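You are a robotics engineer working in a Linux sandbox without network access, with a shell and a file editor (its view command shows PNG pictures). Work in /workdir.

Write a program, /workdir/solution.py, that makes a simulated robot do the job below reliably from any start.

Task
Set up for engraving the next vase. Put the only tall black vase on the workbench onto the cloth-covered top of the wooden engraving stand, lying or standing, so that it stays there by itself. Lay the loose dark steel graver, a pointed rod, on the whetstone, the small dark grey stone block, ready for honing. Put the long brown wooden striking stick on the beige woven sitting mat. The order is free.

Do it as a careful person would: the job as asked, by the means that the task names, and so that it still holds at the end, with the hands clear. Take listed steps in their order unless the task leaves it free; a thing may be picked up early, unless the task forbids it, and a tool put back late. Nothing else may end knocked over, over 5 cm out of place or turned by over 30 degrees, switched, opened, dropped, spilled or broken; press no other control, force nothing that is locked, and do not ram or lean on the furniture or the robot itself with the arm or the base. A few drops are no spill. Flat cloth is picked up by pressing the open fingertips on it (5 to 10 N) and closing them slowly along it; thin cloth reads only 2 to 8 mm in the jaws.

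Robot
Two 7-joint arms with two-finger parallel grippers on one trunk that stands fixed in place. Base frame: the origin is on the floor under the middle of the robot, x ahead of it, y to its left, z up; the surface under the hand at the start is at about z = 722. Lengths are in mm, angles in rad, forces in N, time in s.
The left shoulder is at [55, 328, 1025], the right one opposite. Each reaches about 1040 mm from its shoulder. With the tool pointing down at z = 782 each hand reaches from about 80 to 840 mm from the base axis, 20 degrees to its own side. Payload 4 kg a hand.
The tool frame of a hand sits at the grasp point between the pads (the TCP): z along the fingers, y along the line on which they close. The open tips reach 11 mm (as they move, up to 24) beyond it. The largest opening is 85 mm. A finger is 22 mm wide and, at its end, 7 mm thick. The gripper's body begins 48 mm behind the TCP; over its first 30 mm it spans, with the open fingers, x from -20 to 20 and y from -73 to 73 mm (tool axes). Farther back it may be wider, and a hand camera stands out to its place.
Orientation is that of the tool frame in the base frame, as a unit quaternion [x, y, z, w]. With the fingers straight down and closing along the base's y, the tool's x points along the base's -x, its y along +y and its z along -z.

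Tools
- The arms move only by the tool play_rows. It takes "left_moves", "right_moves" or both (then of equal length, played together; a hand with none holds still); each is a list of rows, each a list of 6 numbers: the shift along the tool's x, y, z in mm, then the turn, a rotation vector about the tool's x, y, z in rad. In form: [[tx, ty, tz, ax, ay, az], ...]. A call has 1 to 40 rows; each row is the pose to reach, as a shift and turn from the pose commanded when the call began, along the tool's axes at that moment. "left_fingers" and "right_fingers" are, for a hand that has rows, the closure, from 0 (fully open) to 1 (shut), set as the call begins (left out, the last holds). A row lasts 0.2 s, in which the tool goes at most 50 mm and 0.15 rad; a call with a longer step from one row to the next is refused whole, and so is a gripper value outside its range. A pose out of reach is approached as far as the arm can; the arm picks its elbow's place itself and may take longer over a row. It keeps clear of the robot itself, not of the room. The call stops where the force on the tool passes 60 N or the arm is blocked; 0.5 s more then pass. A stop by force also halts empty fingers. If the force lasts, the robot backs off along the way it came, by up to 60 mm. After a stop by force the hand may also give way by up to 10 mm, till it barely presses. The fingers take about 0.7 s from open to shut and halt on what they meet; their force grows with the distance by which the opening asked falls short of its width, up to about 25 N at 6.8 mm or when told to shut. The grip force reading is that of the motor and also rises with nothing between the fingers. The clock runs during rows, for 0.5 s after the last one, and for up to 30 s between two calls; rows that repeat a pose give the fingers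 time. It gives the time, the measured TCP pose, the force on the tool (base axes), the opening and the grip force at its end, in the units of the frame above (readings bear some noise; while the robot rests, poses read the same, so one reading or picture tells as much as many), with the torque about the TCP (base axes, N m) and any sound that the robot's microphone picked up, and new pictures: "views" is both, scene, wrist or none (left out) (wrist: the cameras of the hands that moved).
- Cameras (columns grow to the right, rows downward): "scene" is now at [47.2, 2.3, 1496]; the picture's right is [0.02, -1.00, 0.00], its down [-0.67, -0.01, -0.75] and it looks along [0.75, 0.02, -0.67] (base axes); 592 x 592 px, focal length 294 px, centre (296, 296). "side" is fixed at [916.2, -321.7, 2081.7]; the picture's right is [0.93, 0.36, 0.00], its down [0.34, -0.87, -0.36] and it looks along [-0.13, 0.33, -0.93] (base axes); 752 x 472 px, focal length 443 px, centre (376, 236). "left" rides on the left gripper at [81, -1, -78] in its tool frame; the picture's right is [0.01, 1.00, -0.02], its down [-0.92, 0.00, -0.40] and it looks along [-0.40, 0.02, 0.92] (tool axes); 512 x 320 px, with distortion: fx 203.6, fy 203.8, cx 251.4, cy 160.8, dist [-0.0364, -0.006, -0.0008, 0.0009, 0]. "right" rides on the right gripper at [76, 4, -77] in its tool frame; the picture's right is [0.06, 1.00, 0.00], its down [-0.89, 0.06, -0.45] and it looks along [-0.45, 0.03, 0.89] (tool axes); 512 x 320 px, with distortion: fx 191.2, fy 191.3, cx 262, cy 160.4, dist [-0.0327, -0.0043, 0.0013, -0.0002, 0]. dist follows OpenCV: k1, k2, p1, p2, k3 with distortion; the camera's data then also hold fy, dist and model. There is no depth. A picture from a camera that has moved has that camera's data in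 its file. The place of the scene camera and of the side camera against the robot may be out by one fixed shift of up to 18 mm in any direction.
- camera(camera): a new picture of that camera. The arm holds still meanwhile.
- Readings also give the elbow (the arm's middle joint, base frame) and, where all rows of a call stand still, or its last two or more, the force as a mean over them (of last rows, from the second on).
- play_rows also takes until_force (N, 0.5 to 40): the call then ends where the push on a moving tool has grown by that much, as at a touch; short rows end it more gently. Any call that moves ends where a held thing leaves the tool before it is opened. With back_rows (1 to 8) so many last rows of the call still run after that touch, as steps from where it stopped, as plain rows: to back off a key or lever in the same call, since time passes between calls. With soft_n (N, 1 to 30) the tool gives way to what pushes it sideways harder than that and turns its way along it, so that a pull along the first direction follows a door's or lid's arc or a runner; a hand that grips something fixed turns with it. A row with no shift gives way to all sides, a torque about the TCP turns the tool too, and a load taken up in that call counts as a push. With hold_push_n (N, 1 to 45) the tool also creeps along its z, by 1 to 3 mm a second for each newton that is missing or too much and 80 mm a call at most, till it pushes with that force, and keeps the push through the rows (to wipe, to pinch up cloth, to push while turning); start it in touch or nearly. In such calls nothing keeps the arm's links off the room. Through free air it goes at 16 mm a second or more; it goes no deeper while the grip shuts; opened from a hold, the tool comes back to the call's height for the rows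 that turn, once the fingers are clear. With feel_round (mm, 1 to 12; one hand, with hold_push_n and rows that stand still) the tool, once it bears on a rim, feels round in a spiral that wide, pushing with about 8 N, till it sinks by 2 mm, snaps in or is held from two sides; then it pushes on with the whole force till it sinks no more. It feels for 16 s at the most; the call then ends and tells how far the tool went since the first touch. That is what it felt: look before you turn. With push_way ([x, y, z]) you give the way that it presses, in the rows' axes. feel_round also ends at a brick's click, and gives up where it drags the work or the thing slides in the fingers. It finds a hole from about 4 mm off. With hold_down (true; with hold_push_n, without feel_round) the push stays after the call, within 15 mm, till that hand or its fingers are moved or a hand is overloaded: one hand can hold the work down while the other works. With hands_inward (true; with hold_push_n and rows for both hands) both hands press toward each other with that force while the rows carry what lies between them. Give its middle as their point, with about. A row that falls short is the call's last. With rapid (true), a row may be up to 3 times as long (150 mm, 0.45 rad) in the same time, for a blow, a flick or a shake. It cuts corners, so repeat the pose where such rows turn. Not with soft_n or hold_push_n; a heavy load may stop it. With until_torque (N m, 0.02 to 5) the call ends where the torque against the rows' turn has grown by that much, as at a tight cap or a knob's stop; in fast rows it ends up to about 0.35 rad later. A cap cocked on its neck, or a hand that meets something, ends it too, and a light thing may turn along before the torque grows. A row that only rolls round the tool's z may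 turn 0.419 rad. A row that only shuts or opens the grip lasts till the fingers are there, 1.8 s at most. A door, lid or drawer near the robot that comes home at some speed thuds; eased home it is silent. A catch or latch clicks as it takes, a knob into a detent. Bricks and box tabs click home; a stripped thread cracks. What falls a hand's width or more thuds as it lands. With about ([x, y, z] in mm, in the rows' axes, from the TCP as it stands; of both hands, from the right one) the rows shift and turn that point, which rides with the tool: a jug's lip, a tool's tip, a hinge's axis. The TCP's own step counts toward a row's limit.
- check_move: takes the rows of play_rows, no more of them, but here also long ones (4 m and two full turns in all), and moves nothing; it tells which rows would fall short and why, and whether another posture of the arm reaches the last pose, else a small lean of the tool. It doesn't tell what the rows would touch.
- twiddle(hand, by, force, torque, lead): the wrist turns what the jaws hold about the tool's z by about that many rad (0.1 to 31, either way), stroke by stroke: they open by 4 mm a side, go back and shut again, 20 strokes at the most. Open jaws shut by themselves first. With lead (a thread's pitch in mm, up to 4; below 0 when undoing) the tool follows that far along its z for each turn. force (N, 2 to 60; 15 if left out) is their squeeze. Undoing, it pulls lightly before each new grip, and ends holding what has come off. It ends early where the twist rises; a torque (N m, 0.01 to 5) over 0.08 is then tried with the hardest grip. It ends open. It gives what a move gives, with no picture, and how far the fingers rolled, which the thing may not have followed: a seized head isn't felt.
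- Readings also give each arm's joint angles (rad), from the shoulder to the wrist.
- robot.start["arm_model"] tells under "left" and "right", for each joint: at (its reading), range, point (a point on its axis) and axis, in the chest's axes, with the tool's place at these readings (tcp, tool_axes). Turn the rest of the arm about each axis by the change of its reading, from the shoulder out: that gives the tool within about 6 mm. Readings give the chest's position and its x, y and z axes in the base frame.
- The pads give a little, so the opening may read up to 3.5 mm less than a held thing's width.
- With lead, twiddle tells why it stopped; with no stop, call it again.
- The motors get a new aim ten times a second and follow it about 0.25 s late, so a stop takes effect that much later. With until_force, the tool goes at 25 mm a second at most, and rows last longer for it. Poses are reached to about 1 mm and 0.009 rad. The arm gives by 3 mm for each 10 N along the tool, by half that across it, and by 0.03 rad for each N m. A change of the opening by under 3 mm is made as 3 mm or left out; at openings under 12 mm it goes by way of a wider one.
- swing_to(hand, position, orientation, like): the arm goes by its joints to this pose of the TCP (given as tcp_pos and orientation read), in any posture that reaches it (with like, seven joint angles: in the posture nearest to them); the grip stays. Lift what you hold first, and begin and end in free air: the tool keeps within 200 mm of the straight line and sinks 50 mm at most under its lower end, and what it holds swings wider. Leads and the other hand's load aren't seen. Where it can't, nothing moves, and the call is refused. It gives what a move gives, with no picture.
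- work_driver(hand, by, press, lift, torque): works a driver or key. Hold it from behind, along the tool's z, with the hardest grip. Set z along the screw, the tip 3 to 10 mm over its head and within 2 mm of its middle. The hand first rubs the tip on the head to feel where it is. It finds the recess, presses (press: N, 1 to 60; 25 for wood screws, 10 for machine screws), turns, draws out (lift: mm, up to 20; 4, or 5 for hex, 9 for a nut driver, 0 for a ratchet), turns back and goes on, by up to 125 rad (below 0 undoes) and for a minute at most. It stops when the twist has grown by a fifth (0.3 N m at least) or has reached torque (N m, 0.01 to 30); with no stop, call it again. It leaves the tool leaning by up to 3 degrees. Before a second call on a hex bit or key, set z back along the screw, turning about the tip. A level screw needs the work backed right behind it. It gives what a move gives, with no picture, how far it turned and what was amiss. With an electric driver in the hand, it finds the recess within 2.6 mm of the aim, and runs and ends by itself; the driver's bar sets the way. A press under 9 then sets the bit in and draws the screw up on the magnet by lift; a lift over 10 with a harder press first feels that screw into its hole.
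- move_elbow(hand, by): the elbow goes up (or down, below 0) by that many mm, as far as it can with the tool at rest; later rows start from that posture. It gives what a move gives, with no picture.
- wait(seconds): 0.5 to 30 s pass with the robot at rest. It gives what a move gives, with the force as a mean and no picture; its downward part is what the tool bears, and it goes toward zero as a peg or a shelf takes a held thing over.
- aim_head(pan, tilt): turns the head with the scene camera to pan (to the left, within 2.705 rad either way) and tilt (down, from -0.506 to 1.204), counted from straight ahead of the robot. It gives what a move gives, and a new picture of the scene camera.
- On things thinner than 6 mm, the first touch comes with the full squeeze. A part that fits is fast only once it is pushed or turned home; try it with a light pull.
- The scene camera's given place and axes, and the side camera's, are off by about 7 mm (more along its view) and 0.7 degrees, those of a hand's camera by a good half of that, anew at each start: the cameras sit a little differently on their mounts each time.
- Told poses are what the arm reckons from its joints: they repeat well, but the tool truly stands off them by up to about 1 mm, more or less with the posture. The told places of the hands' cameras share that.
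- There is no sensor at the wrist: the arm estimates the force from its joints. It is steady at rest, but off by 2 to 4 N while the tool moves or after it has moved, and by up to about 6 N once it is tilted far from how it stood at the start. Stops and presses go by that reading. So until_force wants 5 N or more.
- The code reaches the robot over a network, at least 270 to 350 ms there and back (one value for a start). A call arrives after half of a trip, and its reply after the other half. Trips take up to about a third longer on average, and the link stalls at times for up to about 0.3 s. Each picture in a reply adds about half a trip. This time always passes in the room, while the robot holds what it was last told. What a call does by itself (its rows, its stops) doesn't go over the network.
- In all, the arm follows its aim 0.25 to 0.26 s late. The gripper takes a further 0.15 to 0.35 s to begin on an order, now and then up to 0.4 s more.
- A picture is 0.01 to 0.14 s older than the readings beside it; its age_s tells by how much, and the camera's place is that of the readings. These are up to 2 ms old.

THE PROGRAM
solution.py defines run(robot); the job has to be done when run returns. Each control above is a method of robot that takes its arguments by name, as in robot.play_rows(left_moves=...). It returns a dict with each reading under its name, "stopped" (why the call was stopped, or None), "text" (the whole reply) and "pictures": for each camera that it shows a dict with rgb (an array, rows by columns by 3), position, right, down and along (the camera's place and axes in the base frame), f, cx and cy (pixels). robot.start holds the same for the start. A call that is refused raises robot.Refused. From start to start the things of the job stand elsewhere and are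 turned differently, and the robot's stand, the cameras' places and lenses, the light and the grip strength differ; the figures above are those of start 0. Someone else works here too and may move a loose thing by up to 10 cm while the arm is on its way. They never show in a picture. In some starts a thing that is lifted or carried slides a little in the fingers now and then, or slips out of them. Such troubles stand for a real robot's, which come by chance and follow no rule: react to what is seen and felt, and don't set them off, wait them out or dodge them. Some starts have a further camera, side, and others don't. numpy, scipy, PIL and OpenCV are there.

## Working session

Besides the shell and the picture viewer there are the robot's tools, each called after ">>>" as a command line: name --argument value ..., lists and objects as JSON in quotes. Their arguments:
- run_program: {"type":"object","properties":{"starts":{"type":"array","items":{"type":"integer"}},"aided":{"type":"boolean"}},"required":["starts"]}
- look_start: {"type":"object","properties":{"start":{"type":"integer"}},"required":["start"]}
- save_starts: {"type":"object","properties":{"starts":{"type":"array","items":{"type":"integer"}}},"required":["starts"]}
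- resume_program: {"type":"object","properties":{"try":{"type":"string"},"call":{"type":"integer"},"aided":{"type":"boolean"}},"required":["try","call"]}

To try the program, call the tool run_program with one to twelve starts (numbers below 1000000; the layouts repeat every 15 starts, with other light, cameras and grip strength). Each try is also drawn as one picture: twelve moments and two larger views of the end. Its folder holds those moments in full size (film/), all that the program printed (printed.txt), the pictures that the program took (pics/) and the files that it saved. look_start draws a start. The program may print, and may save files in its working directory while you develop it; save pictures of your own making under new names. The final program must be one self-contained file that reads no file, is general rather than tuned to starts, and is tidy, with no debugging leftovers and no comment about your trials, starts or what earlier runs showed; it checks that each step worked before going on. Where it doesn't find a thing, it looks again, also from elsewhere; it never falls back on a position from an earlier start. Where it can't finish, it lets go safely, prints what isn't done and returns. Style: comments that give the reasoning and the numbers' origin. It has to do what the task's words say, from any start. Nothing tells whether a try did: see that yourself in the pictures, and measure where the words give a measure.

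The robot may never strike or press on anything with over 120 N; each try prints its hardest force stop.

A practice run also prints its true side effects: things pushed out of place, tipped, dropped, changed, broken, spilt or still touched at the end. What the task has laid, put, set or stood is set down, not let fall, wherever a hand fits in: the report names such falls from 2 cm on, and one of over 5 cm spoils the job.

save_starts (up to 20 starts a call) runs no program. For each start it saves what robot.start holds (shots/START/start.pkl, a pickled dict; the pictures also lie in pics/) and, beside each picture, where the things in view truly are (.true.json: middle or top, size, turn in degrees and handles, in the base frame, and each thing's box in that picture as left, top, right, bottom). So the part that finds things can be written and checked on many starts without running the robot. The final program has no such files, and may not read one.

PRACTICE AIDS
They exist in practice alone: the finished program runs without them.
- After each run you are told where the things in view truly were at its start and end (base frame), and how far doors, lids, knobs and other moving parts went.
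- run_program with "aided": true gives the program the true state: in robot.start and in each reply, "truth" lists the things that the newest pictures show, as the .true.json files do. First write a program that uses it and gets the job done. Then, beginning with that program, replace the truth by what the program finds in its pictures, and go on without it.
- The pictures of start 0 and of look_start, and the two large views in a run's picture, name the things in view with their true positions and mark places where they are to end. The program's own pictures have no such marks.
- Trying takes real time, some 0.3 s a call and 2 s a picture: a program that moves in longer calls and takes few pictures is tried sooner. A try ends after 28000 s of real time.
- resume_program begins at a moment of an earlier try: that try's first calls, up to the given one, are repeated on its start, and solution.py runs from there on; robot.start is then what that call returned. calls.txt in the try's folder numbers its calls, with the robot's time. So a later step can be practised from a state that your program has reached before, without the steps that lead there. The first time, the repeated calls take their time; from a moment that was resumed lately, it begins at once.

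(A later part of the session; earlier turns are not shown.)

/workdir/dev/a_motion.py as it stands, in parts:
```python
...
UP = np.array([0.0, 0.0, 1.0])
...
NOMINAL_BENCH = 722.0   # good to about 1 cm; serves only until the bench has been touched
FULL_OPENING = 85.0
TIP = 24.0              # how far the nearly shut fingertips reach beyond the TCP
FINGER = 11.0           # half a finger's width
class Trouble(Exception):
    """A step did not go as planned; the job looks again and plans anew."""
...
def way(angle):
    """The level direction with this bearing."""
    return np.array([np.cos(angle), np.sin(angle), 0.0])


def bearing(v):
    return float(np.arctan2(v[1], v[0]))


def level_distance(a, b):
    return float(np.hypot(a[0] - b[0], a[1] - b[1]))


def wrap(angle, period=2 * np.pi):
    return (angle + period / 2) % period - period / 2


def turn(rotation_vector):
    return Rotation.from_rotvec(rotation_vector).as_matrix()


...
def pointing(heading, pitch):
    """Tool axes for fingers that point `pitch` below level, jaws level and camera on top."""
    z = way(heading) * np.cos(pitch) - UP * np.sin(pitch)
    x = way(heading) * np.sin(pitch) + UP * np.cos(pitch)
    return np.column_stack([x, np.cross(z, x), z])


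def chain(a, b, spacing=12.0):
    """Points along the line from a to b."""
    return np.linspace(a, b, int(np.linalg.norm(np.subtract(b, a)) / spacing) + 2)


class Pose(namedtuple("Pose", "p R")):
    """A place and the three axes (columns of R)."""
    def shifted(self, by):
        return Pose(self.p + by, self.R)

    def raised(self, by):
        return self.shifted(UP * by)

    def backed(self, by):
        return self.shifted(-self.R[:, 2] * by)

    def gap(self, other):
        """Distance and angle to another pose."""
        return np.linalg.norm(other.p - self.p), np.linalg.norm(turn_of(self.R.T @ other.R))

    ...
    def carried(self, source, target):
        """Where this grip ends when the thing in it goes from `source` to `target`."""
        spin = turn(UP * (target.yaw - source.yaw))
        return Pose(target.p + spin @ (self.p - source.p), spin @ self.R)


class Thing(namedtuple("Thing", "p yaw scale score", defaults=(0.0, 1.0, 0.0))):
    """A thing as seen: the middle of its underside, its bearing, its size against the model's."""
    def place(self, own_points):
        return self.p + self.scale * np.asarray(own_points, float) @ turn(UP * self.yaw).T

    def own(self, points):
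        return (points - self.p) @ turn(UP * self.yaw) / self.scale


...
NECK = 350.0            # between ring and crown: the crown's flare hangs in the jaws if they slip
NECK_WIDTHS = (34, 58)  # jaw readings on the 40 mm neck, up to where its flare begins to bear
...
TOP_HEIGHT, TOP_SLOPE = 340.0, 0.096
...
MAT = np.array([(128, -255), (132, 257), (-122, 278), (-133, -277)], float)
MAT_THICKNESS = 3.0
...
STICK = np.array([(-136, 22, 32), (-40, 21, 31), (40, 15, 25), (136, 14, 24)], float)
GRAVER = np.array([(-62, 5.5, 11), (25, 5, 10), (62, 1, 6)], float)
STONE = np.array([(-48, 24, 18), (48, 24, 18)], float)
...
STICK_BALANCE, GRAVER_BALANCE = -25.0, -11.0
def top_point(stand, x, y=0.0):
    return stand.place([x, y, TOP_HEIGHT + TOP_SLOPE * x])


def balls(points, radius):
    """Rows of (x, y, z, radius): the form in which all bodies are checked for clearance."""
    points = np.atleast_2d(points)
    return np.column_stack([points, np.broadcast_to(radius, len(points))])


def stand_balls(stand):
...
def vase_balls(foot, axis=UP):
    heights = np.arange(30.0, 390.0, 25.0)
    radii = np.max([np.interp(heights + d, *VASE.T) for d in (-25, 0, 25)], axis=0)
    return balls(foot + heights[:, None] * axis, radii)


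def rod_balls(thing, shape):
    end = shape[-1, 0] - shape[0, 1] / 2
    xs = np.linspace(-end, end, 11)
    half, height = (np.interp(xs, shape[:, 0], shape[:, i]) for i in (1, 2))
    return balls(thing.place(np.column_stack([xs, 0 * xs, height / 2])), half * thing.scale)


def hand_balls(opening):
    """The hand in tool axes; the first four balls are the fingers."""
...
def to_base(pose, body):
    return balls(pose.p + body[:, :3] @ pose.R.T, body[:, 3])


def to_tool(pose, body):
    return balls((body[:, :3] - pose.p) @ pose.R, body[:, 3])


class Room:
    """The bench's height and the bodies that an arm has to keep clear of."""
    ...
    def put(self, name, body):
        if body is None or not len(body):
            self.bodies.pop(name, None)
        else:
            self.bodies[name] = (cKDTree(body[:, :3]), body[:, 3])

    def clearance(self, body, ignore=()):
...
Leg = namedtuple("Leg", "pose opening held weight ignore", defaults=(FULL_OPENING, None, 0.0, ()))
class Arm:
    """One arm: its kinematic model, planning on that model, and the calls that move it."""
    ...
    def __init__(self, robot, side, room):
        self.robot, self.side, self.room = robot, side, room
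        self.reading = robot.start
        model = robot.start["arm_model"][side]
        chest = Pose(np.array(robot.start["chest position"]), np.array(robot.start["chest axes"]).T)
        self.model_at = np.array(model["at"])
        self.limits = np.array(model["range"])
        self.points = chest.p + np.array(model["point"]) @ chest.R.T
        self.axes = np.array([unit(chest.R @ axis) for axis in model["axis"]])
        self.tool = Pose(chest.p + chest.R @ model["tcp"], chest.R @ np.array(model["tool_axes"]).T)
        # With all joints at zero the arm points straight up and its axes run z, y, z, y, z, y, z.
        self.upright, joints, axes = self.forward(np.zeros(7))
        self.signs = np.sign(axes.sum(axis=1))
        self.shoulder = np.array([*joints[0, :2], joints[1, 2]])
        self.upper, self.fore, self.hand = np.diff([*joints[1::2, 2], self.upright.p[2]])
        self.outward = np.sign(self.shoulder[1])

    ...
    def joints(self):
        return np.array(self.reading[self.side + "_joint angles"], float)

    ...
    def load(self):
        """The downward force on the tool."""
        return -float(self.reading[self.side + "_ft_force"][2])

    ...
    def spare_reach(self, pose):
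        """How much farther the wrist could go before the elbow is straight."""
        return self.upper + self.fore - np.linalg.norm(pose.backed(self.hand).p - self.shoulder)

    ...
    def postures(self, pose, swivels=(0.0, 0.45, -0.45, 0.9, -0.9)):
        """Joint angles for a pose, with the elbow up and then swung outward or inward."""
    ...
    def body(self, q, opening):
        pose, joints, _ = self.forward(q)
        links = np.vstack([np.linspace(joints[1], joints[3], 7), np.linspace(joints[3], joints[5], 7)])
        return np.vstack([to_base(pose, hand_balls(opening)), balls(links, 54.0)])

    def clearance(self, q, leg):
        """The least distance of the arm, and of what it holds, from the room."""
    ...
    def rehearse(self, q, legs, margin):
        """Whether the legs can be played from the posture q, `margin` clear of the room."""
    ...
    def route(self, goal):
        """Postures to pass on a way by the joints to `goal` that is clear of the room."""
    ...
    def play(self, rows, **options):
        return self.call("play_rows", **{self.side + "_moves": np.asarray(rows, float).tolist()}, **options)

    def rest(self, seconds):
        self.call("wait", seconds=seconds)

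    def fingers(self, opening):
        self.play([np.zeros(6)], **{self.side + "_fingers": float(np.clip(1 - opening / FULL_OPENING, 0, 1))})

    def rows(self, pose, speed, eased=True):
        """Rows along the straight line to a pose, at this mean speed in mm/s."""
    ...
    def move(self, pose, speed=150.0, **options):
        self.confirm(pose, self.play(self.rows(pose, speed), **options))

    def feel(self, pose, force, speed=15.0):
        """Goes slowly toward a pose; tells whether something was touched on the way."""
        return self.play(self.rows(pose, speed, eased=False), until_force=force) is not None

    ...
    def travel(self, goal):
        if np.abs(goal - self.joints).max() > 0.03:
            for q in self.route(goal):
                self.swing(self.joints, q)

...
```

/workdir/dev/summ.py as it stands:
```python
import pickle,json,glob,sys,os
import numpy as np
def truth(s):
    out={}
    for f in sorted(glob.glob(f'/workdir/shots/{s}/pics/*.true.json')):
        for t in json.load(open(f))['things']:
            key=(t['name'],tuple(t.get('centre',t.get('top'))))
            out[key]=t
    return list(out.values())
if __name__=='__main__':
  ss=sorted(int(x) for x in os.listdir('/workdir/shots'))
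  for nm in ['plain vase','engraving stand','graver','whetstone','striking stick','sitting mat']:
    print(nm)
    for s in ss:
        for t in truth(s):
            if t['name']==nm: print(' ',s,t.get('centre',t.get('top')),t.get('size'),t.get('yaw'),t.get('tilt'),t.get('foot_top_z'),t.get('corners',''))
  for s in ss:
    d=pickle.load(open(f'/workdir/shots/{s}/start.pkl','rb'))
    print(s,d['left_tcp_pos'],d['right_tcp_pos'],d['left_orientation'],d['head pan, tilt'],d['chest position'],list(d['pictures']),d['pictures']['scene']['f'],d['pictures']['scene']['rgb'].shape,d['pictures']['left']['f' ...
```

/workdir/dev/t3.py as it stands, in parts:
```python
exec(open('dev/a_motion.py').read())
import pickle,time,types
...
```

View /workdir/pics/z.png

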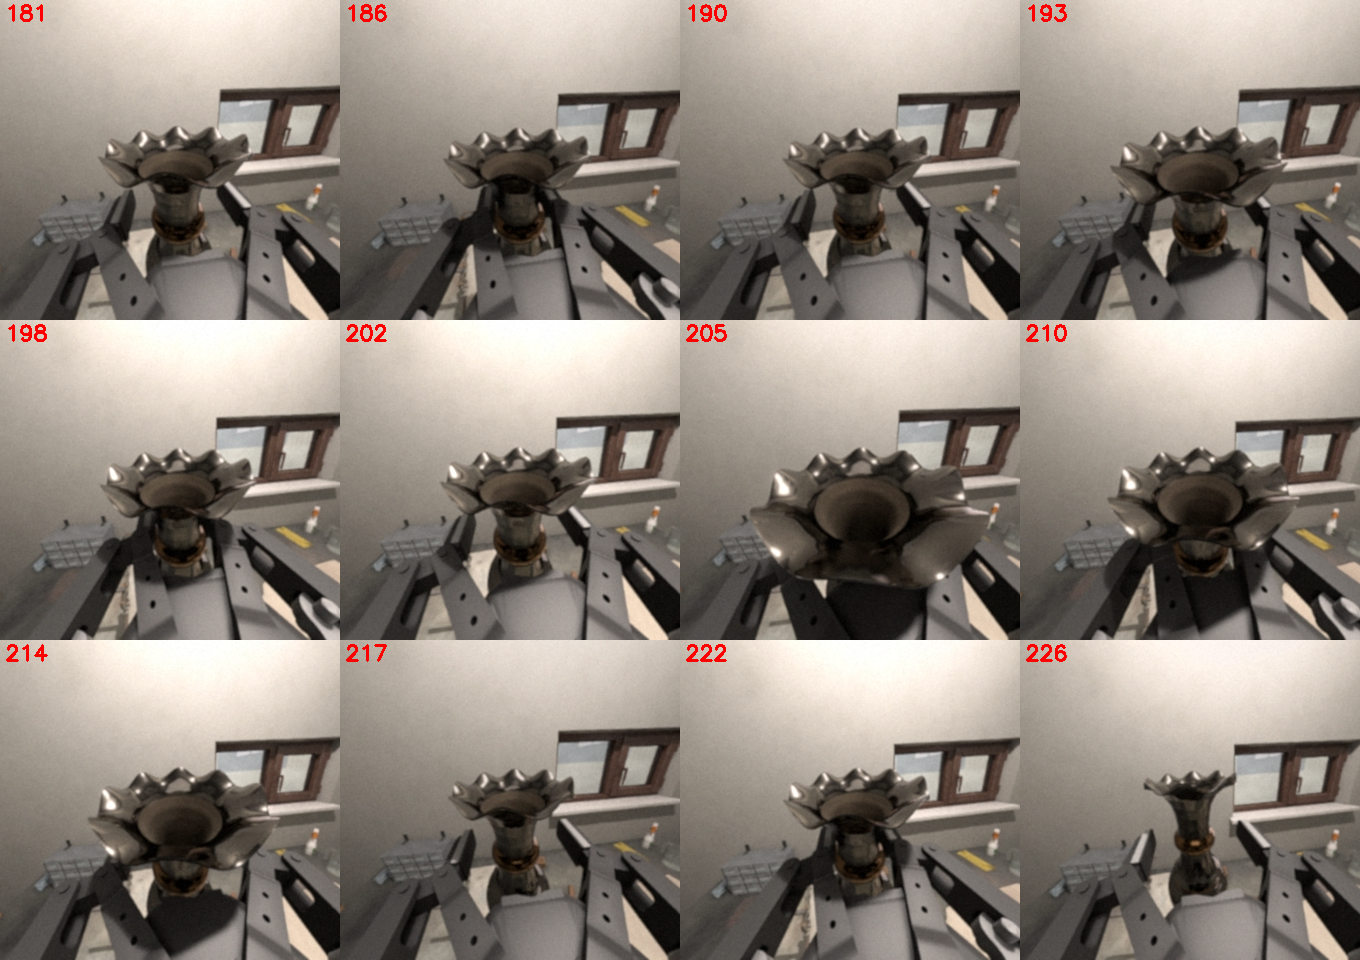

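```bash
cd /workdir
cat > dev/c_job.py <<'E'


# ---------------------------------------------------------------- the job

Plan = namedtuple("Plan", "arm posture legs")

CARRY = 60.0            # carrying height: low, in case of a slip, yet over the 35 mm of small things
VASE_SPOTS = [(x, y) for x in (-65, -85, -110) for y in (50, -56)]
ROUNDS = 10             # of looking and acting, for each of the three jobs


def first(plans):
    return next((plan for plan in plans if plan), None)


def checked(arm, legs, margin):
    posture = arm.plan(legs, margin)
    return None if posture is None else Plan(arm, posture, legs)


def finger_depth(R, opening):
    """How far the fingers' lowest corner lies under the TCP."""
    return -TIP * R[2, 2] + FINGER * abs(R[2, 0]) + (opening / 2 + 7) * abs(R[2, 1])


class Job:
    def __init__(self, robot):
        self.robot = robot
        self.room = Room()
        self.arms = [Arm(robot, side, self.room) for side in ("right", "left")]
        for arm in self.arms:
            self.room.put(arm.side, arm.body(arm.joints, arm.opening))
        head = robot.start["pictures"]["scene"]["position"]
        self.room.put("head", np.vstack([balls(chain((0, 0, 900), (0, 0, head[2])), 45.0), balls(head, 70.0)]))
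        self.eyes = Eyes(robot, self.room, self.arms)
        self.things = {}
        self.vase_weight = 11.0     # a brass vase of this size, on the heavy side, until it is weighed
        self.way_out = None         # the arm that is among the things, and the poses that lead back

    def nearest_arms(self, point):
        return sorted(self.arms, key=lambda arm: level_distance(arm.shoulder, point))

    # ---- looking

    def note(self, name, thing):
        self.things[name] = thing
        shapes = {"stick": STICK, "stone": STONE}
        if name == "stand":
            self.room.put(name, stand_balls(thing))
        elif name == "vase":
            self.room.put(name, vase_balls(thing.p, self.vase_axis(thing.p)))
        elif name in shapes:
            self.room.put(name, rod_balls(thing, shapes[name]))
        return thing

    def park(self):
        for arm in sorted(self.arms, key=lambda arm: -arm.pose.p[0]):
            arm.park()

    def survey(self, *names):
        self.park()
        view = self.eyes.view("scene")
        for name in names:
            thing = self.eyes.find(name, view, self.things)
            if thing is None:
                raise Trouble(f"the {name} was not found")
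            self.note(name, thing)

    def look(self, arm, name, held=None):
        """Measures a thing anew with a hand's camera."""
        thing = self.eyes.find(name, self.eyes.view(arm.side, held), self.things, near=self.things[name])
        if thing is None:
            raise Trouble(f"the {arm.side} hand's camera does not show the {name}")
        return self.note(name, thing)

    def look_from_above(self, name, point, distances):
        """Takes the nearest hand that can to where its camera looks down on a point."""
        def plans():
            for distance, arm, pitch, skew in itertools.product(
                    distances, self.nearest_arms(point), (0.75, 0.55, 1.0, 0.35, 1.3), (0, 0.3, -0.3)):
                # The camera sits 80 mm above and behind the TCP and looks 0.42 rad further down.
                heading = arm.heading(point) + skew
                R, sight = pointing(heading, pitch), pointing(heading, pitch + 0.2)[:, 2]
                yield checked(arm, [Leg(Pose(point - sight * distance - R @ [80, 0, -78], R))], 35)
        plan = first(plans())
        if plan is None:
            raise Trouble(f"no hand gets a close view of the {name}")
        self.begin(plan)
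        self.look(plan.arm, name)
        return plan.arm

    # ---- moving among the things

    def begin(self, plan):
        """Brings the plan's arm to its first pose, with the other one out of the way."""
        for arm in self.arms:
            if arm is not plan.arm:
                arm.park()
        plan.arm.travel(plan.posture)
        if abs(plan.arm.opening - plan.legs[0].opening) > 3:
            plan.arm.fingers(plan.legs[0].opening)

    def approach(self, name, planner):
        """Goes to just before a thing and looks at it, till it is where the plan takes it to be."""
        plan = planner(self.things[name])
        for _ in range(5):
            if plan is None:
                raise Trouble(f"no arm can get at the {name}")
            self.begin(plan)
            arm, before = plan.arm, self.things[name]
            now = self.look(arm, name)
            plan = planner(now)
            if plan and plan.arm is arm and level_distance(before.p, now.p) < 35:
                distance, angle = arm.pose.gap(plan.legs[0].pose)
                if distance < 50 and angle < 0.3 and arm.rehearse(arm.joints, plan.legs, 2):
                    arm.move(plan.legs[0].pose)
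                    if abs(arm.opening - plan.legs[0].opening) > 3:
                        arm.fingers(plan.legs[0].opening)
                    if level_distance(self.look(arm, name).p, now.p) < 8:
                        self.note(name, now)
                        return plan
                    plan = planner(self.things[name])
        raise Trouble(f"the {name} is not seen in the same place twice")

    def take(self, plan, widths):
        """Goes in along the plan's second leg and grips."""
        arm = plan.arm
        self.way_out = (arm, [plan.legs[0].pose])
        if arm.feel(plan.legs[1].pose, 8, speed=25):
            raise Trouble("the hand met something on its way in")
        self.grip(arm, widths)

    def grip(self, arm, widths):
        arm.fingers(0)
        if not widths[0] <= arm.opening <= widths[1]:
            raise Trouble(f"the jaws closed to {arm.opening:.0f} mm")

    def carry(self, arm, poses, widths, speed):
        for pose in poses:
            self.way_out[1].append(arm.pose)
            arm.move(pose, speed)
            if arm.opening < widths[0]:
                raise Trouble("the thing slipped out of the fingers")

    def set_down(self, arm, pose, force):
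        """Lowers what is held, from just above its place, until it bears; then lets it go."""
        if not arm.feel(pose.raised(-15), force):
            raise Trouble("nothing was felt under the thing")
        self.release(arm)

    def release(self, arm):
        # A little at first, so that the thing settles while the pads still guard it.
        width = arm.opening
        arm.fingers(width + 7)
        arm.fingers(min(FULL_OPENING, 2 * width + 14))

    def leave(self, arm, pose):
        self.way_out = (arm, [pose])
        arm.move(pose, 60)
        self.way_out = None

    def recover(self):
        pass

    # ---- the bench

    def touch_bench(self):
        """Finds the bench's height with the shut fingertips, on the middle of the mat."""
        spot = self.things["mat"].p * [1, 1, 0] + UP * (NOMINAL_BENCH + TIP)

        def plan_for(arm):
            pose = Pose(spot, pointing(arm.heading(spot), np.pi / 2))
            return checked(arm, [Leg(pose.raised(100), 0), Leg(pose.raised(30), 0), Leg(pose, 0)], 30)
        plan = first(map(plan_for, self.nearest_arms(spot)))
        if plan is None:
            raise Trouble("no arm reaches the mat")
        self.begin(plan)
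        arm, (high, low, level) = plan.arm, (leg.pose for leg in plan.legs)
        self.way_out = (arm, [high])
        arm.move(low)
        if not arm.feel(level.raised(-25), 6):
            raise Trouble("the bench was not felt")
        self.room.bench = arm.pose.p[2] - TIP - MAT_THICKNESS
        self.leave(arm, high)

    # ---- the vase

    def vase_lean(self, foot):
        """The turn from upright of a vase that stands here: on the stand it leans with the top."""
        if foot[2] < self.room.bench + TOP_HEIGHT / 2:
            return np.eye(3)
        return turn(-TOP_SLOPE * way(self.things["stand"].yaw + np.pi / 2))

    def vase_axis(self, foot):
        return self.vase_lean(foot) @ UP

    def plan_vase_carry(self, arm, vase, target):
        """Takes the neck from the side with a level hand, and stands the vase on `target`."""
        lean, neck = self.vase_lean(target), UP * NECK * vase.scale
        for skew, end_skew in sorted(itertools.product((0, 0.35, -0.35, 0.7, -0.7, 1.0, -1.0), repeat=2),
                                     key=lambda skews: np.hypot(*skews)):
            # The neck 5 mm beyond the TCP is in the pads' middle and keeps the crown off the camera.
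            grip = Pose(vase.p + neck, pointing(arm.heading(vase.p) + skew, 0)).backed(5)
            end = Pose(target + lean @ neck, lean @ pointing(arm.heading(target) + end_skew, 0)).backed(5)
            held = dict(opening=45, held=to_tool(grip, vase_balls(vase.p)), weight=self.vase_weight)
            height = end.p[2] + CARRY
            plan = checked(arm, [
                Leg(grip.backed(125)), Leg(grip, ignore=["vase"]),
                Leg(grip.raised(height - grip.p[2]), **held, ignore=["vase", "stone", "stick"]),
                Leg(end.raised(CARRY), **held, ignore=["vase"]),
                Leg(end, **held, ignore=["vase", "stand"]),
                Leg(end.backed(105), ignore=["vase"])], 15)
            if plan:
                return plan
        return None

    def plan_vase(self, vase):
        stand, mat = self.things["stand"], self.things["mat"]
        stops = [mat.place([x, y, MAT_THICKNESS]) for x in (-50, 0, 50) for y in range(-180, 181, 45)]
        stops.sort(key=lambda stop: level_distance(stop, vase.p))
        for spot in VASE_SPOTS:
            target = top_point(stand, *spot)
            taker, giver = self.nearest_arms(target)
            plan = first(self.plan_vase_carry(arm, vase, target) for arm in (taker, giver))
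            # Where no arm bears the vase at both ends, one stands it on the mat for the other.
            plan = plan or first(self.plan_vase_carry(giver, vase, stop) for stop in stops
                                 if self.plan_vase_carry(taker, vase._replace(p=stop), target))
            if plan:
                return plan
        return None

    def vase_round(self):
        self.survey("vase")
        if self.things["vase"].p[2] > self.room.bench + TOP_HEIGHT / 2:
            return True
        plan = self.approach("vase", self.plan_vase)
        arm, (_, grip, high, above, end, away) = plan.arm, (leg.pose for leg in plan.legs)
        empty = arm.load
        self.take(plan, NECK_WIDTHS)
        self.carry(arm, [grip.raised(15)], NECK_WIDTHS, 20)
        arm.rest(0.5)
        print("weight", arm.load - empty, arm.opening)
        self.carry(arm, [high, above, end.raised(30)], NECK_WIDTHS, 100)
        self.set_down(arm, end, 9)
        self.note("vase", self.things["vase"]._replace(p=end.backed(-5).p - end.R[:, 0] * NECK))
        self.leave(arm, away)
        return False

    # ---- the stick

    def stick_grips(self, stick, offsets):
        """Grips across the stick, at these distances along it, the squarest and steepest first."""
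        choices = itertools.product(enumerate(offsets), np.radians([90, 75, 60, 50, 42, 34, 27, 21, 17]),
                                    (0, 0.2, -0.2), (0, 0.17, -0.17, 0.35, -0.35), (0, np.pi))
        for (_, offset), pitch, lean, skew, sense in sorted(
                choices, key=lambda c: 0.5 * c[0][0] - np.sin(c[1]) + 2 * abs(c[2]) + 4 * abs(c[3])):
            heading = stick.yaw + sense + skew
            R = turn(way(heading) * lean) @ pointing(heading, pitch)
            grip = Pose(stick.place([offset, 0, 0]) + UP * (finger_depth(R, 75) + 4), R)
            if all(arm.spare_reach(grip) < 2 for arm in self.arms):
                continue
            # A flat hand must not come down on the part of the stick that lies under its palm.
            if self.room.clearance(to_base(grip, hand_balls(75)[6:]), ("left", "right")) > 0:
                yield grip

    def stick_legs(self, stick, grip):
        """The way in to a grip, and what to tell the later legs about the stick in the jaws."""
        legs = [Leg(grip.backed(55).raised(45), 75), Leg(grip, 75, ignore=["stick"])]
        return legs, dict(opening=40, held=to_tool(grip, rod_balls(stick, STICK)), weight=2.0, ignore=["stick"])

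    def plan_stick_carry(self, stick, margin):
        """Takes the stick near its balance point and lays it along the mat."""
        mat = self.things["mat"]
        for grip in self.stick_grips(stick, STICK_BALANCE + np.array([0, -20, 20, -40, 40])):
            legs, held = self.stick_legs(stick, grip)
            legs.append(Leg(grip.raised(CARRY), 40, ignore=["stick"]))
            for arm in self.nearest_arms(grip.p):
                if not checked(arm, legs, margin):
                    continue
                # The mat is 260 mm deep: turned by up to 0.6 rad the stick still lies wholly on it.
                for skew, y, sense in itertools.product((0, 0.3, -0.3, 0.6, -0.6), (0, -60, 60), (1, -1)):
                    laid = Thing(mat.place([-5, y, MAT_THICKNESS]), mat.yaw + sense * np.pi / 2 + skew)
                    if abs(wrap(laid.yaw - stick.yaw)) > 2.2:
                        continue
                    end = grip.carried(stick, laid)
                    # First out from beside the stand, then across in front of it.
                    out = mat.place([-5, min(mat.own(stick.p)[1], -200), 0])
                    for part in (0.5, 0.0, 1.0):
                        via = grip.carried(stick, Thing(out, stick.yaw + part * wrap(laid.yaw - stick.yaw)))
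                        plan = checked(arm, legs + [
                            Leg(via.raised(CARRY), **held), Leg(end.raised(CARRY), **held), Leg(end, **held),
                            Leg(end.backed(50).raised(50), ignore=["stick"])], margin)
                        if plan:
                            return plan
        return None

    def plan_stick_draw(self, stick, margin):
        """Takes a far stick by whatever part can be gripped and draws it nearer, end on."""
        offsets = sorted(range(-132, 133, 22), key=lambda x: abs(x - STICK_BALANCE))
        for grip in self.stick_grips(stick, offsets):
            legs, held = self.stick_legs(stick, grip)
            for arm in self.nearest_arms(grip.p):
                if not checked(arm, legs, margin):
                    continue
                # At 880 mm from the shoulder the hand can come down on the stick at 60 degrees.
                for reach, aside, part in itertools.product((880, 920), (0, 0.05, -0.05, 0.1, -0.1), (1.0, 0.5, 0.0)):
                    heading = arm.heading(stick.p) + aside
                    drawn = Thing(arm.shoulder * [1, 1, 0] + way(heading) * reach + UP * stick.p[2],
                                  stick.yaw + part * wrap(heading - stick.yaw, np.pi), stick.scale)
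                    if self.room.clearance(rod_balls(drawn, STICK), ("stick", "left", "right")) < 70:
                        continue
                    end = grip.carried(stick, drawn)
                    plan = checked(arm, legs + [
                        Leg(grip.raised(8), 40, weight=2.0, ignore=["stick"]), Leg(end.raised(8), **held), Leg(end, **held),
                        Leg(end.backed(50).raised(50), ignore=["stick"])], margin)
                    if plan:
                        return plan
        return None

    def plan_stick_rake(self, stick, margin):
        """Lays the shut fingertips on a stick that cannot be gripped, and rakes one end nearer."""
        for beyond, offset, arm in itertools.product((1.3, 0.6, 0.0, -0.3, -0.6), (105, 80, 50, 0), self.nearest_arms(stick.p)):
            for x in sorted((offset, -offset), key=lambda x: level_distance(arm.shoulder, stick.place([x, 0, 0]))):
                half, height = (np.interp(x, STICK[:, 0], STICK[:, i]) for i in (1, 2))
                far_side = -np.sign(stick.own(arm.shoulder)[1])
                spot = stick.place([x, far_side * half * beyond, height])
                heading = arm.heading(spot)
                for pitch in np.radians([50, 42, 35, 29, 24, 20, 16]):
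                    R = pointing(heading, pitch)
                    on = Pose(spot - R @ [-FINGER, 0, TIP], R)
                    end = on.shifted(-way(heading) * (60 + 0.7 * offset))
                    plan = checked(arm, [
                        Leg(on.backed(40).raised(40), 0), Leg(on.raised(15), 0, ignore=["stick"]),
                        Leg(on.raised(-4), 0, ignore=["stick"]), Leg(end, 0, ignore=["stick"]),
                        Leg(end.raised(70), 0, ignore=["stick"])], margin)
                    if plan:
                        return plan
        return None

    def plan_stick(self, stick):
        return first(planner(stick, margin) for margin in (15, 6)
                     for planner in (self.plan_stick_carry, self.plan_stick_draw, self.plan_stick_rake))

    def rake(self, plan):
        arm, (start, above, on, end, away) = plan.arm, (leg.pose for leg in plan.legs)
        self.way_out = (arm, [start])
        arm.move(above, 60)
        if not arm.feel(on.raised(-10), 5, speed=10):
            raise Trouble("the fingertips missed the stick")
        end = end.raised(arm.pose.p[2] - end.p[2])
        stopped = arm.play(arm.rows(end, 30), hold_push_n=8, push_way=(arm.pose.R.T @ -UP).tolist())
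        print('rake', stopped, arm.reading['text'])
        self.leave(arm, arm.pose.raised(70))

    def stick_round(self):
        self.survey("mat", "stick")
        stick, mat = self.things["stick"], self.things["mat"]
        ends = mat.own(stick.place(STICK[[0, -1]] * [1, 0, 0]))
        if (np.abs(ends[:, :2]) < np.abs(MAT).min(axis=0)).all():
            return True
        self.look_from_above("stick", stick.p, (330, 420, 520))
        plan = self.approach("stick", self.plan_stick)
        print('stick plan', plan.arm.side, len(plan.legs))
        if plan.legs[0].opening == 0:
            self.rake(plan)
            return False
        *poses, end, away = (leg.pose for leg in plan.legs[2:])
        self.take(plan, (18, 55))
        self.carry(plan.arm, poses, (18, 55), 100)
        self.set_down(plan.arm, end, 7)
        self.leave(plan.arm, away)
        self.room.put("stick", to_base(end, plan.legs[-2].held))
        return False

    # ---- the graver

    def graver_ends(self, graver, grip):
        """Where the hand can be with the graver along the stone, its balance point on the middle."""
        stone = self.things["stone"]
        for skew in (0, 0.25, -0.25):
            for yaw in sorted(stone.yaw + skew + np.array([0, np.pi]), key=lambda yaw: abs(wrap(yaw - graver.yaw))):
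                middle = stone.place([0, 0, STONE[0, 2]]) - way(yaw) * GRAVER_BALANCE
                yield grip.carried(graver, Thing(middle, yaw))

    def laying_legs(self, end):
        return [Leg(end.raised(CARRY), 10), Leg(end, 10, ignore=["stone"]), Leg(end.raised(80), 35, ignore=["stone"])]

    def plan_graver(self, graver):
        for pitch, arm, sense in itertools.product(np.radians([90, 78, 102, 65, 115]), self.nearest_arms(self.things["stone"].p), (0, np.pi)):
            R = pointing(graver.yaw + sense, pitch)
            grip = Pose(graver.place([GRAVER_BALANCE, 0, 0]) + UP * (finger_depth(R, 0) + 1), R)
            legs = [Leg(grip.raised(70), 45), Leg(grip, 45, ignore=["stone"]), Leg(grip.raised(CARRY + STONE[0, 2]), 10, ignore=["stone"])]
            plan = first(checked(arm, legs + self.laying_legs(end), 10) for end in self.graver_ends(graver, grip))
            if plan:
                return plan
        return None

    def graver_round(self):
        self.survey("stone", "graver")
        graver, stone = self.things["graver"], self.things["stone"]
        balance = stone.own(graver.place([GRAVER_BALANCE, 0, 0]))
        if (np.abs(balance[:2]) < np.abs(STONE[0, :2])).all():
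            return True
        plan = self.approach("graver", self.plan_graver)
        graver = self.things["graver"]
        arm, (start, grip, high, above, end, away) = plan.arm, (leg.pose for leg in plan.legs)
        self.way_out = (arm, [start])
        arm.move(grip.raised(15), 80)
        # The rod is only 11 mm thick: feel for the bench, and close just clear of it.
        if not arm.feel(grip.raised(-10), 6, speed=10):
            raise Trouble("the bench was not felt beside the graver")
        print('graver touch', arm.pose.p[2] - self.room.bench)
        arm.move(arm.pose.raised(3.5))
        self.grip(arm, (4, 16))
        print('graver grip', arm.pose.p[2] - self.room.bench, arm.opening, arm.load)
        self.carry(arm, [high, above], (4, 16), 120)
        self.look(arm, "stone", held=to_tool(grip, rod_balls(graver, GRAVER)))
        end = next((end for end in sorted(self.graver_ends(graver, grip), key=lambda e: e.gap(end)[1] > 1.6)
                    if arm.rehearse(arm.joints, self.laying_legs(end), 5)), None)
        if end is None:
            raise Trouble("the stone is out of this hand's reach")
        self.carry(arm, [end.raised(CARRY), end.raised(15)], (4, 16), 100)
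        self.set_down(arm, end, 5)
        self.leave(arm, end.raised(80))
        self.look(arm, "graver")
        return False

    # ---- all of it

    def run(self):
        self.survey("mat", "stand", "vase")
        self.touch_bench()
        self.survey("mat", "stand", "vase", "stick", "stone")
        self.look_from_above("stand", top_point(self.things["stand"], -50), (330, 400))
        for step in (self.vase_round, self.stick_round, self.graver_round):
            for _ in range(5):
                try:
                    if step():
                        break
                except Trouble as trouble:
                    print("TROUBLE", trouble)
                    return
        self.park()


def run(robot):
    Job(robot).run()
E
cat > dev/b_stub.py <<'E'


class Eyes:
    def __init__(s,robot,room,arms): s.robot,s.room,s.arms=robot,room,arms
    def view(s,camera,held=None):
        rep=s.robot.camera(camera=camera)
        v=dict(camera=camera,pic=rep['pictures'][camera],held=held,truth=dict(TRUTH),bench=s.room.bench,asked=[],arms={a.side:(tuple(a.pose),a.joints,a.opening,a.body(a.joints,a.opening)) for a in s.arms})
        SHOTS.append(v);return v
    def find(s,name,view,things,near=None):
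        view['asked'].append(name)
        return true_thing(name,TRUTH)
E
cat > dev/z_log.py <<'E'


import pickle,time,traceback
TRUTH={};SHOTS=[];LOG=[]
def true_thing(name,T):
    if name=='stand':
        t=T['stand top'];return Thing(np.array(t['top'])-UP*338,np.radians(t['yaw']+90))
    if name=='mat':
        c=np.array(T['sitting mat']['own_corners']);d=c[2]-c[1]+c[3]-c[0]
        return Thing(np.r_[T['sitting mat']['centre'][:2],c[0,2]-2],bearing(c[3]-c[2])-np.pi/2+0.008)
    t=T[{'vase':'plain vase','stick':'striking stick','graver':'graver','stone':'whetstone'}[name]];c=np.array(t['centre'])
    if name=='vase':
        if c[2]>1150: return Thing(c-turn(-TOP_SLOPE*way(np.radians(T['stand top']['yaw']+180)))@UP*202)
        return Thing(c-UP*202)
    return Thing(np.r_[c[:2],t['foot_top_z'][0]],np.radians(t['yaw'])+(np.pi if name=='stick' else 0),t['size'][0]/{'stick':272,'graver':125,'stone':96}[name])
class Spy:
    def __init__(s,r):
        s.r=r;s.start=r.start;s.Refused=r.Refused;s.n=0;s.take(r.start)
    def take(s,rep):
        for t in rep.get('truth') or []:
            k='stand top' if 'top' in t else t['name']
            o=TRUTH.get(k)
            if o and k in('plain vase','striking stick','graver','whetstone','sitting mat') and np.linalg.norm(np.subtract(o['centre'],t['centre']))>3: LOG.append(f"   truth {k} {t['centre']} yaw {t.get('yaw')} tilt {t.get('tilt')}")
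            TRUTH[k]=t
    def __getattr__(s,n):
        def f(**k):
            rep=getattr(s.r,n)(**k);s.n+=1
            h=k.get('hand') or ('left' if 'left_moves' in k else 'right' if 'right_moves' in k else None)
            if h: LOG.append(f"{s.n} t={rep['t']} {n} {h} {({a:b for a,b in k.items() if a.endswith('fingers') or a in('until_force','hold_push_n')})} p={rep[h+'_tcp_pos']} F={rep[h+'_ft_force']} w={rep[h+'_gripper_width']} q={rep[h+'_joint angles']} {rep['stopped'] or ''} {[l for l in rep['text'].splitlines() if 'sound' in l or 'heard' in l or 'short' in l] or ''}")
            else: LOG.append(f"{s.n} {n} {k}")
            s.take(rep);return rep
        return f
_run=run;_print=print
def print(*a): _print(*a);LOG.append('## '+' '.join(map(str,a)))
def run(robot):
    t=time.process_time()
    try: _run(Spy(robot))
    except Exception: print(traceback.format_exc())
    print('cpu %.0f'%(time.process_time()-t))
    pickle.dump(SHOTS,open('shots.pkl','wb'));open('log.txt','w').write('\n'.join(LOG)+'\n')
E
cat > dev/fake.py <<'E'
# offline planner test with truth
import sys,pickle,time,types,json
sys.path.insert(0,'/workdir/dev')
from summ import truth
for f in ('a_motion','b_stub','c_job','z_log'): exec(open(f'/workdir/dev/{f}.py').read())
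np.set_printoptions(precision=2,suppress=True,linewidth=200)
def setup(s):
    st=pickle.load(open(f'/workdir/shots/{s}/start.pkl','rb'));J=Job(types.SimpleNamespace(start=st))
    T={('stand top' if 'top' in t else t['name']):t for t in truth(s)}
    J.room.bench=T['graver']['foot_top_z'][0]
    for n in ('stand','mat','vase','stick','stone','graver'): J.note(n,true_thing(n,T))
    for a in J.arms:
        h=1.15*a.outward;pose=Pose(a.shoulder+way(h)*340+UP*130,pointing(h,np.pi/2));q=next(a.postures(pose));a.route(q)
        a.reading=dict(st);a.reading[a.side+'_joint angles']=q;J.room.put(a.side,a.body(q,85))
    return J
def desc(p):
    if not p: return 'NONE'
    g=p.legs[1].pose
    try: n=len(p.arm.route(p.posture))
    except Trouble: n='NOROUTE'
    return f"{p.arm.side} n{len(p.legs)} pitch {np.degrees(np.arcsin(-g.R[2,2])):.0f} end {p.legs[-2].pose.p.round()} route {n}"
if __name__=='__main__':
  for s in range(15):
    J=setup(s);o=[]
    for name,pl in(('vase',J.plan_vase),('stick',J.plan_stick),('graver',J.plan_graver)):
        t=time.time();p=pl(J.things[name]);o.append(f'{name}: {desc(p)} {time.time()-t:.1f}s')
        if name=='vase': J.note('vase',Thing(top_point(J.things['stand'],-65,50)))
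    print(s,' | '.join(o))
E
timeout 550 python3 dev/fake.py
```

```text
0 vase: right n6 pitch -0 end [ 647.  -31. 1075.] route 1 0.4s | stick: left n7 pitch 27 end [600. 196. 750.] route NOROUTE 3.0s | graver: right n6 pitch 90 end [ 632. -315.  766.] route 1 0.0s
1 vase: right n6 pitch -0 end [ 678.  -92. 1081.] route 1 0.3s | stick: right n7 pitch 41 end [627.  57. 768.] route 1 0.1s | graver: right n6 pitch 90 end [ 690. -398.  773.] route 1 0.0s
2 vase: right n6 pitch -0 end [ 634.    0. 1066.] route 1 0.4s | stick: right n7 pitch 21 end [585. 161. 747.] route 1 3.3s | graver: right n6 pitch 90 end [ 431. -316.  758.] route 1 0.0s
3 vase: right n6 pitch -0 end [ 665.  -39. 1080.] route 1 0.1s | stick: right n7 pitch 33 end [617. 118. 765.] route 1 0.1s | graver: right n6 pitch 90 end [ 665. -273.  772.] route 1 0.0s
4 vase: right n6 pitch -0 end [ 659.  -52. 1063.] route 1 0.4s | stick: right n6 pitch 21 end [ 778. -144.  733.] route 1 0.3s | graver: right n6 pitch 90 end [ 659. -364.  755.] route 1 0.0s
5 vase: right n6 pitch -0 end [ 887.  -65. 1405.] route 1 0.3s | stick: right n7 pitch 26 end [ 628. -202.  759.] route 1 0.1s | graver: right n6 pitch 90 end [ 706. -617.  766.] route 1 0.0s
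6 vase: right n6 pitch -0 end [ 697.   31. 1065.] route 1 0.1s | stick: right n6 pitch 17 end [788. -89. 734.] route 1 0.3s | graver: right n6 pitch 90 end [ 717. -237.  755.] route 1 0.0s
7 vase: right n6 pitch -0 end [ 707.   44. 1080.] route 1 0.1s | stick: right n7 pitch 26 end [635. 246. 763.] route 1 0.1s | graver: right n6 pitch 90 end [ 707. -248.  771.] route 1 0.0s
8 vase: right n6 pitch -0 end [ 672.  120. 1074.] route 1 0.1s | stick: left n7 pitch 41 end [621. 278. 761.] route 2 0.4s | graver: right n6 pitch 90 end [ 673. -108.  766.] route 1 0.0s
9 vase: right n6 pitch -0 end [ 665.  218. 1082.] route 1 0.4s | stick: left n7 pitch 26 end [589. 418. 765.] route 2 1.4s | graver: right n6 pitch 90 end [724. -71. 774.] route 1 0.0s
10 vase: right n6 pitch -0 end [ 662.  101. 1067.] route 1 0.2s | stick: right n6 pitch 21 end [785.   1. 737.] route 1 0.2s | graver: right n6 pitch 90 end [ 681. -140.  757.] route 1 0.0s
11 vase: right n6 pitch -0 end [ 667.  -27. 1074.] route 1 0.1s | stick: right n5 pitch 35 end [855. -48. 767.] route 1 0.3s | graver: right n6 pitch 90 end [ 638. -299.  765.] route 1 0.0s
12 vase: right n6 pitch -0 end [ 874.  -64. 1395.] route 1 0.1s | stick: right n6 pitch 33 end [ 867. -393.  748.] route 1 0.3s | graver: right n6 pitch 90 end [ 428. -575.  756.] route 1 0.1s
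13 vase: right n6 pitch -0 end [ 675.   91. 1079.] route 1 0.1s | stick: left n7 pitch 50 end [608. 243. 758.] route 2 0.4s | graver: right n6 pitch 90 end [ 700. -207.  769.] route 1 0.0s
14 vase: right n6 pitch -0 end [ 675.  -98. 1079.] route 1 0.4s | stick: right n5 pitch 16 end [ 906. -101.  768.] route 1 0.3s | graver: right n6 pitch 90 end [ 660. -330.  769.] route 1 0.0s
```

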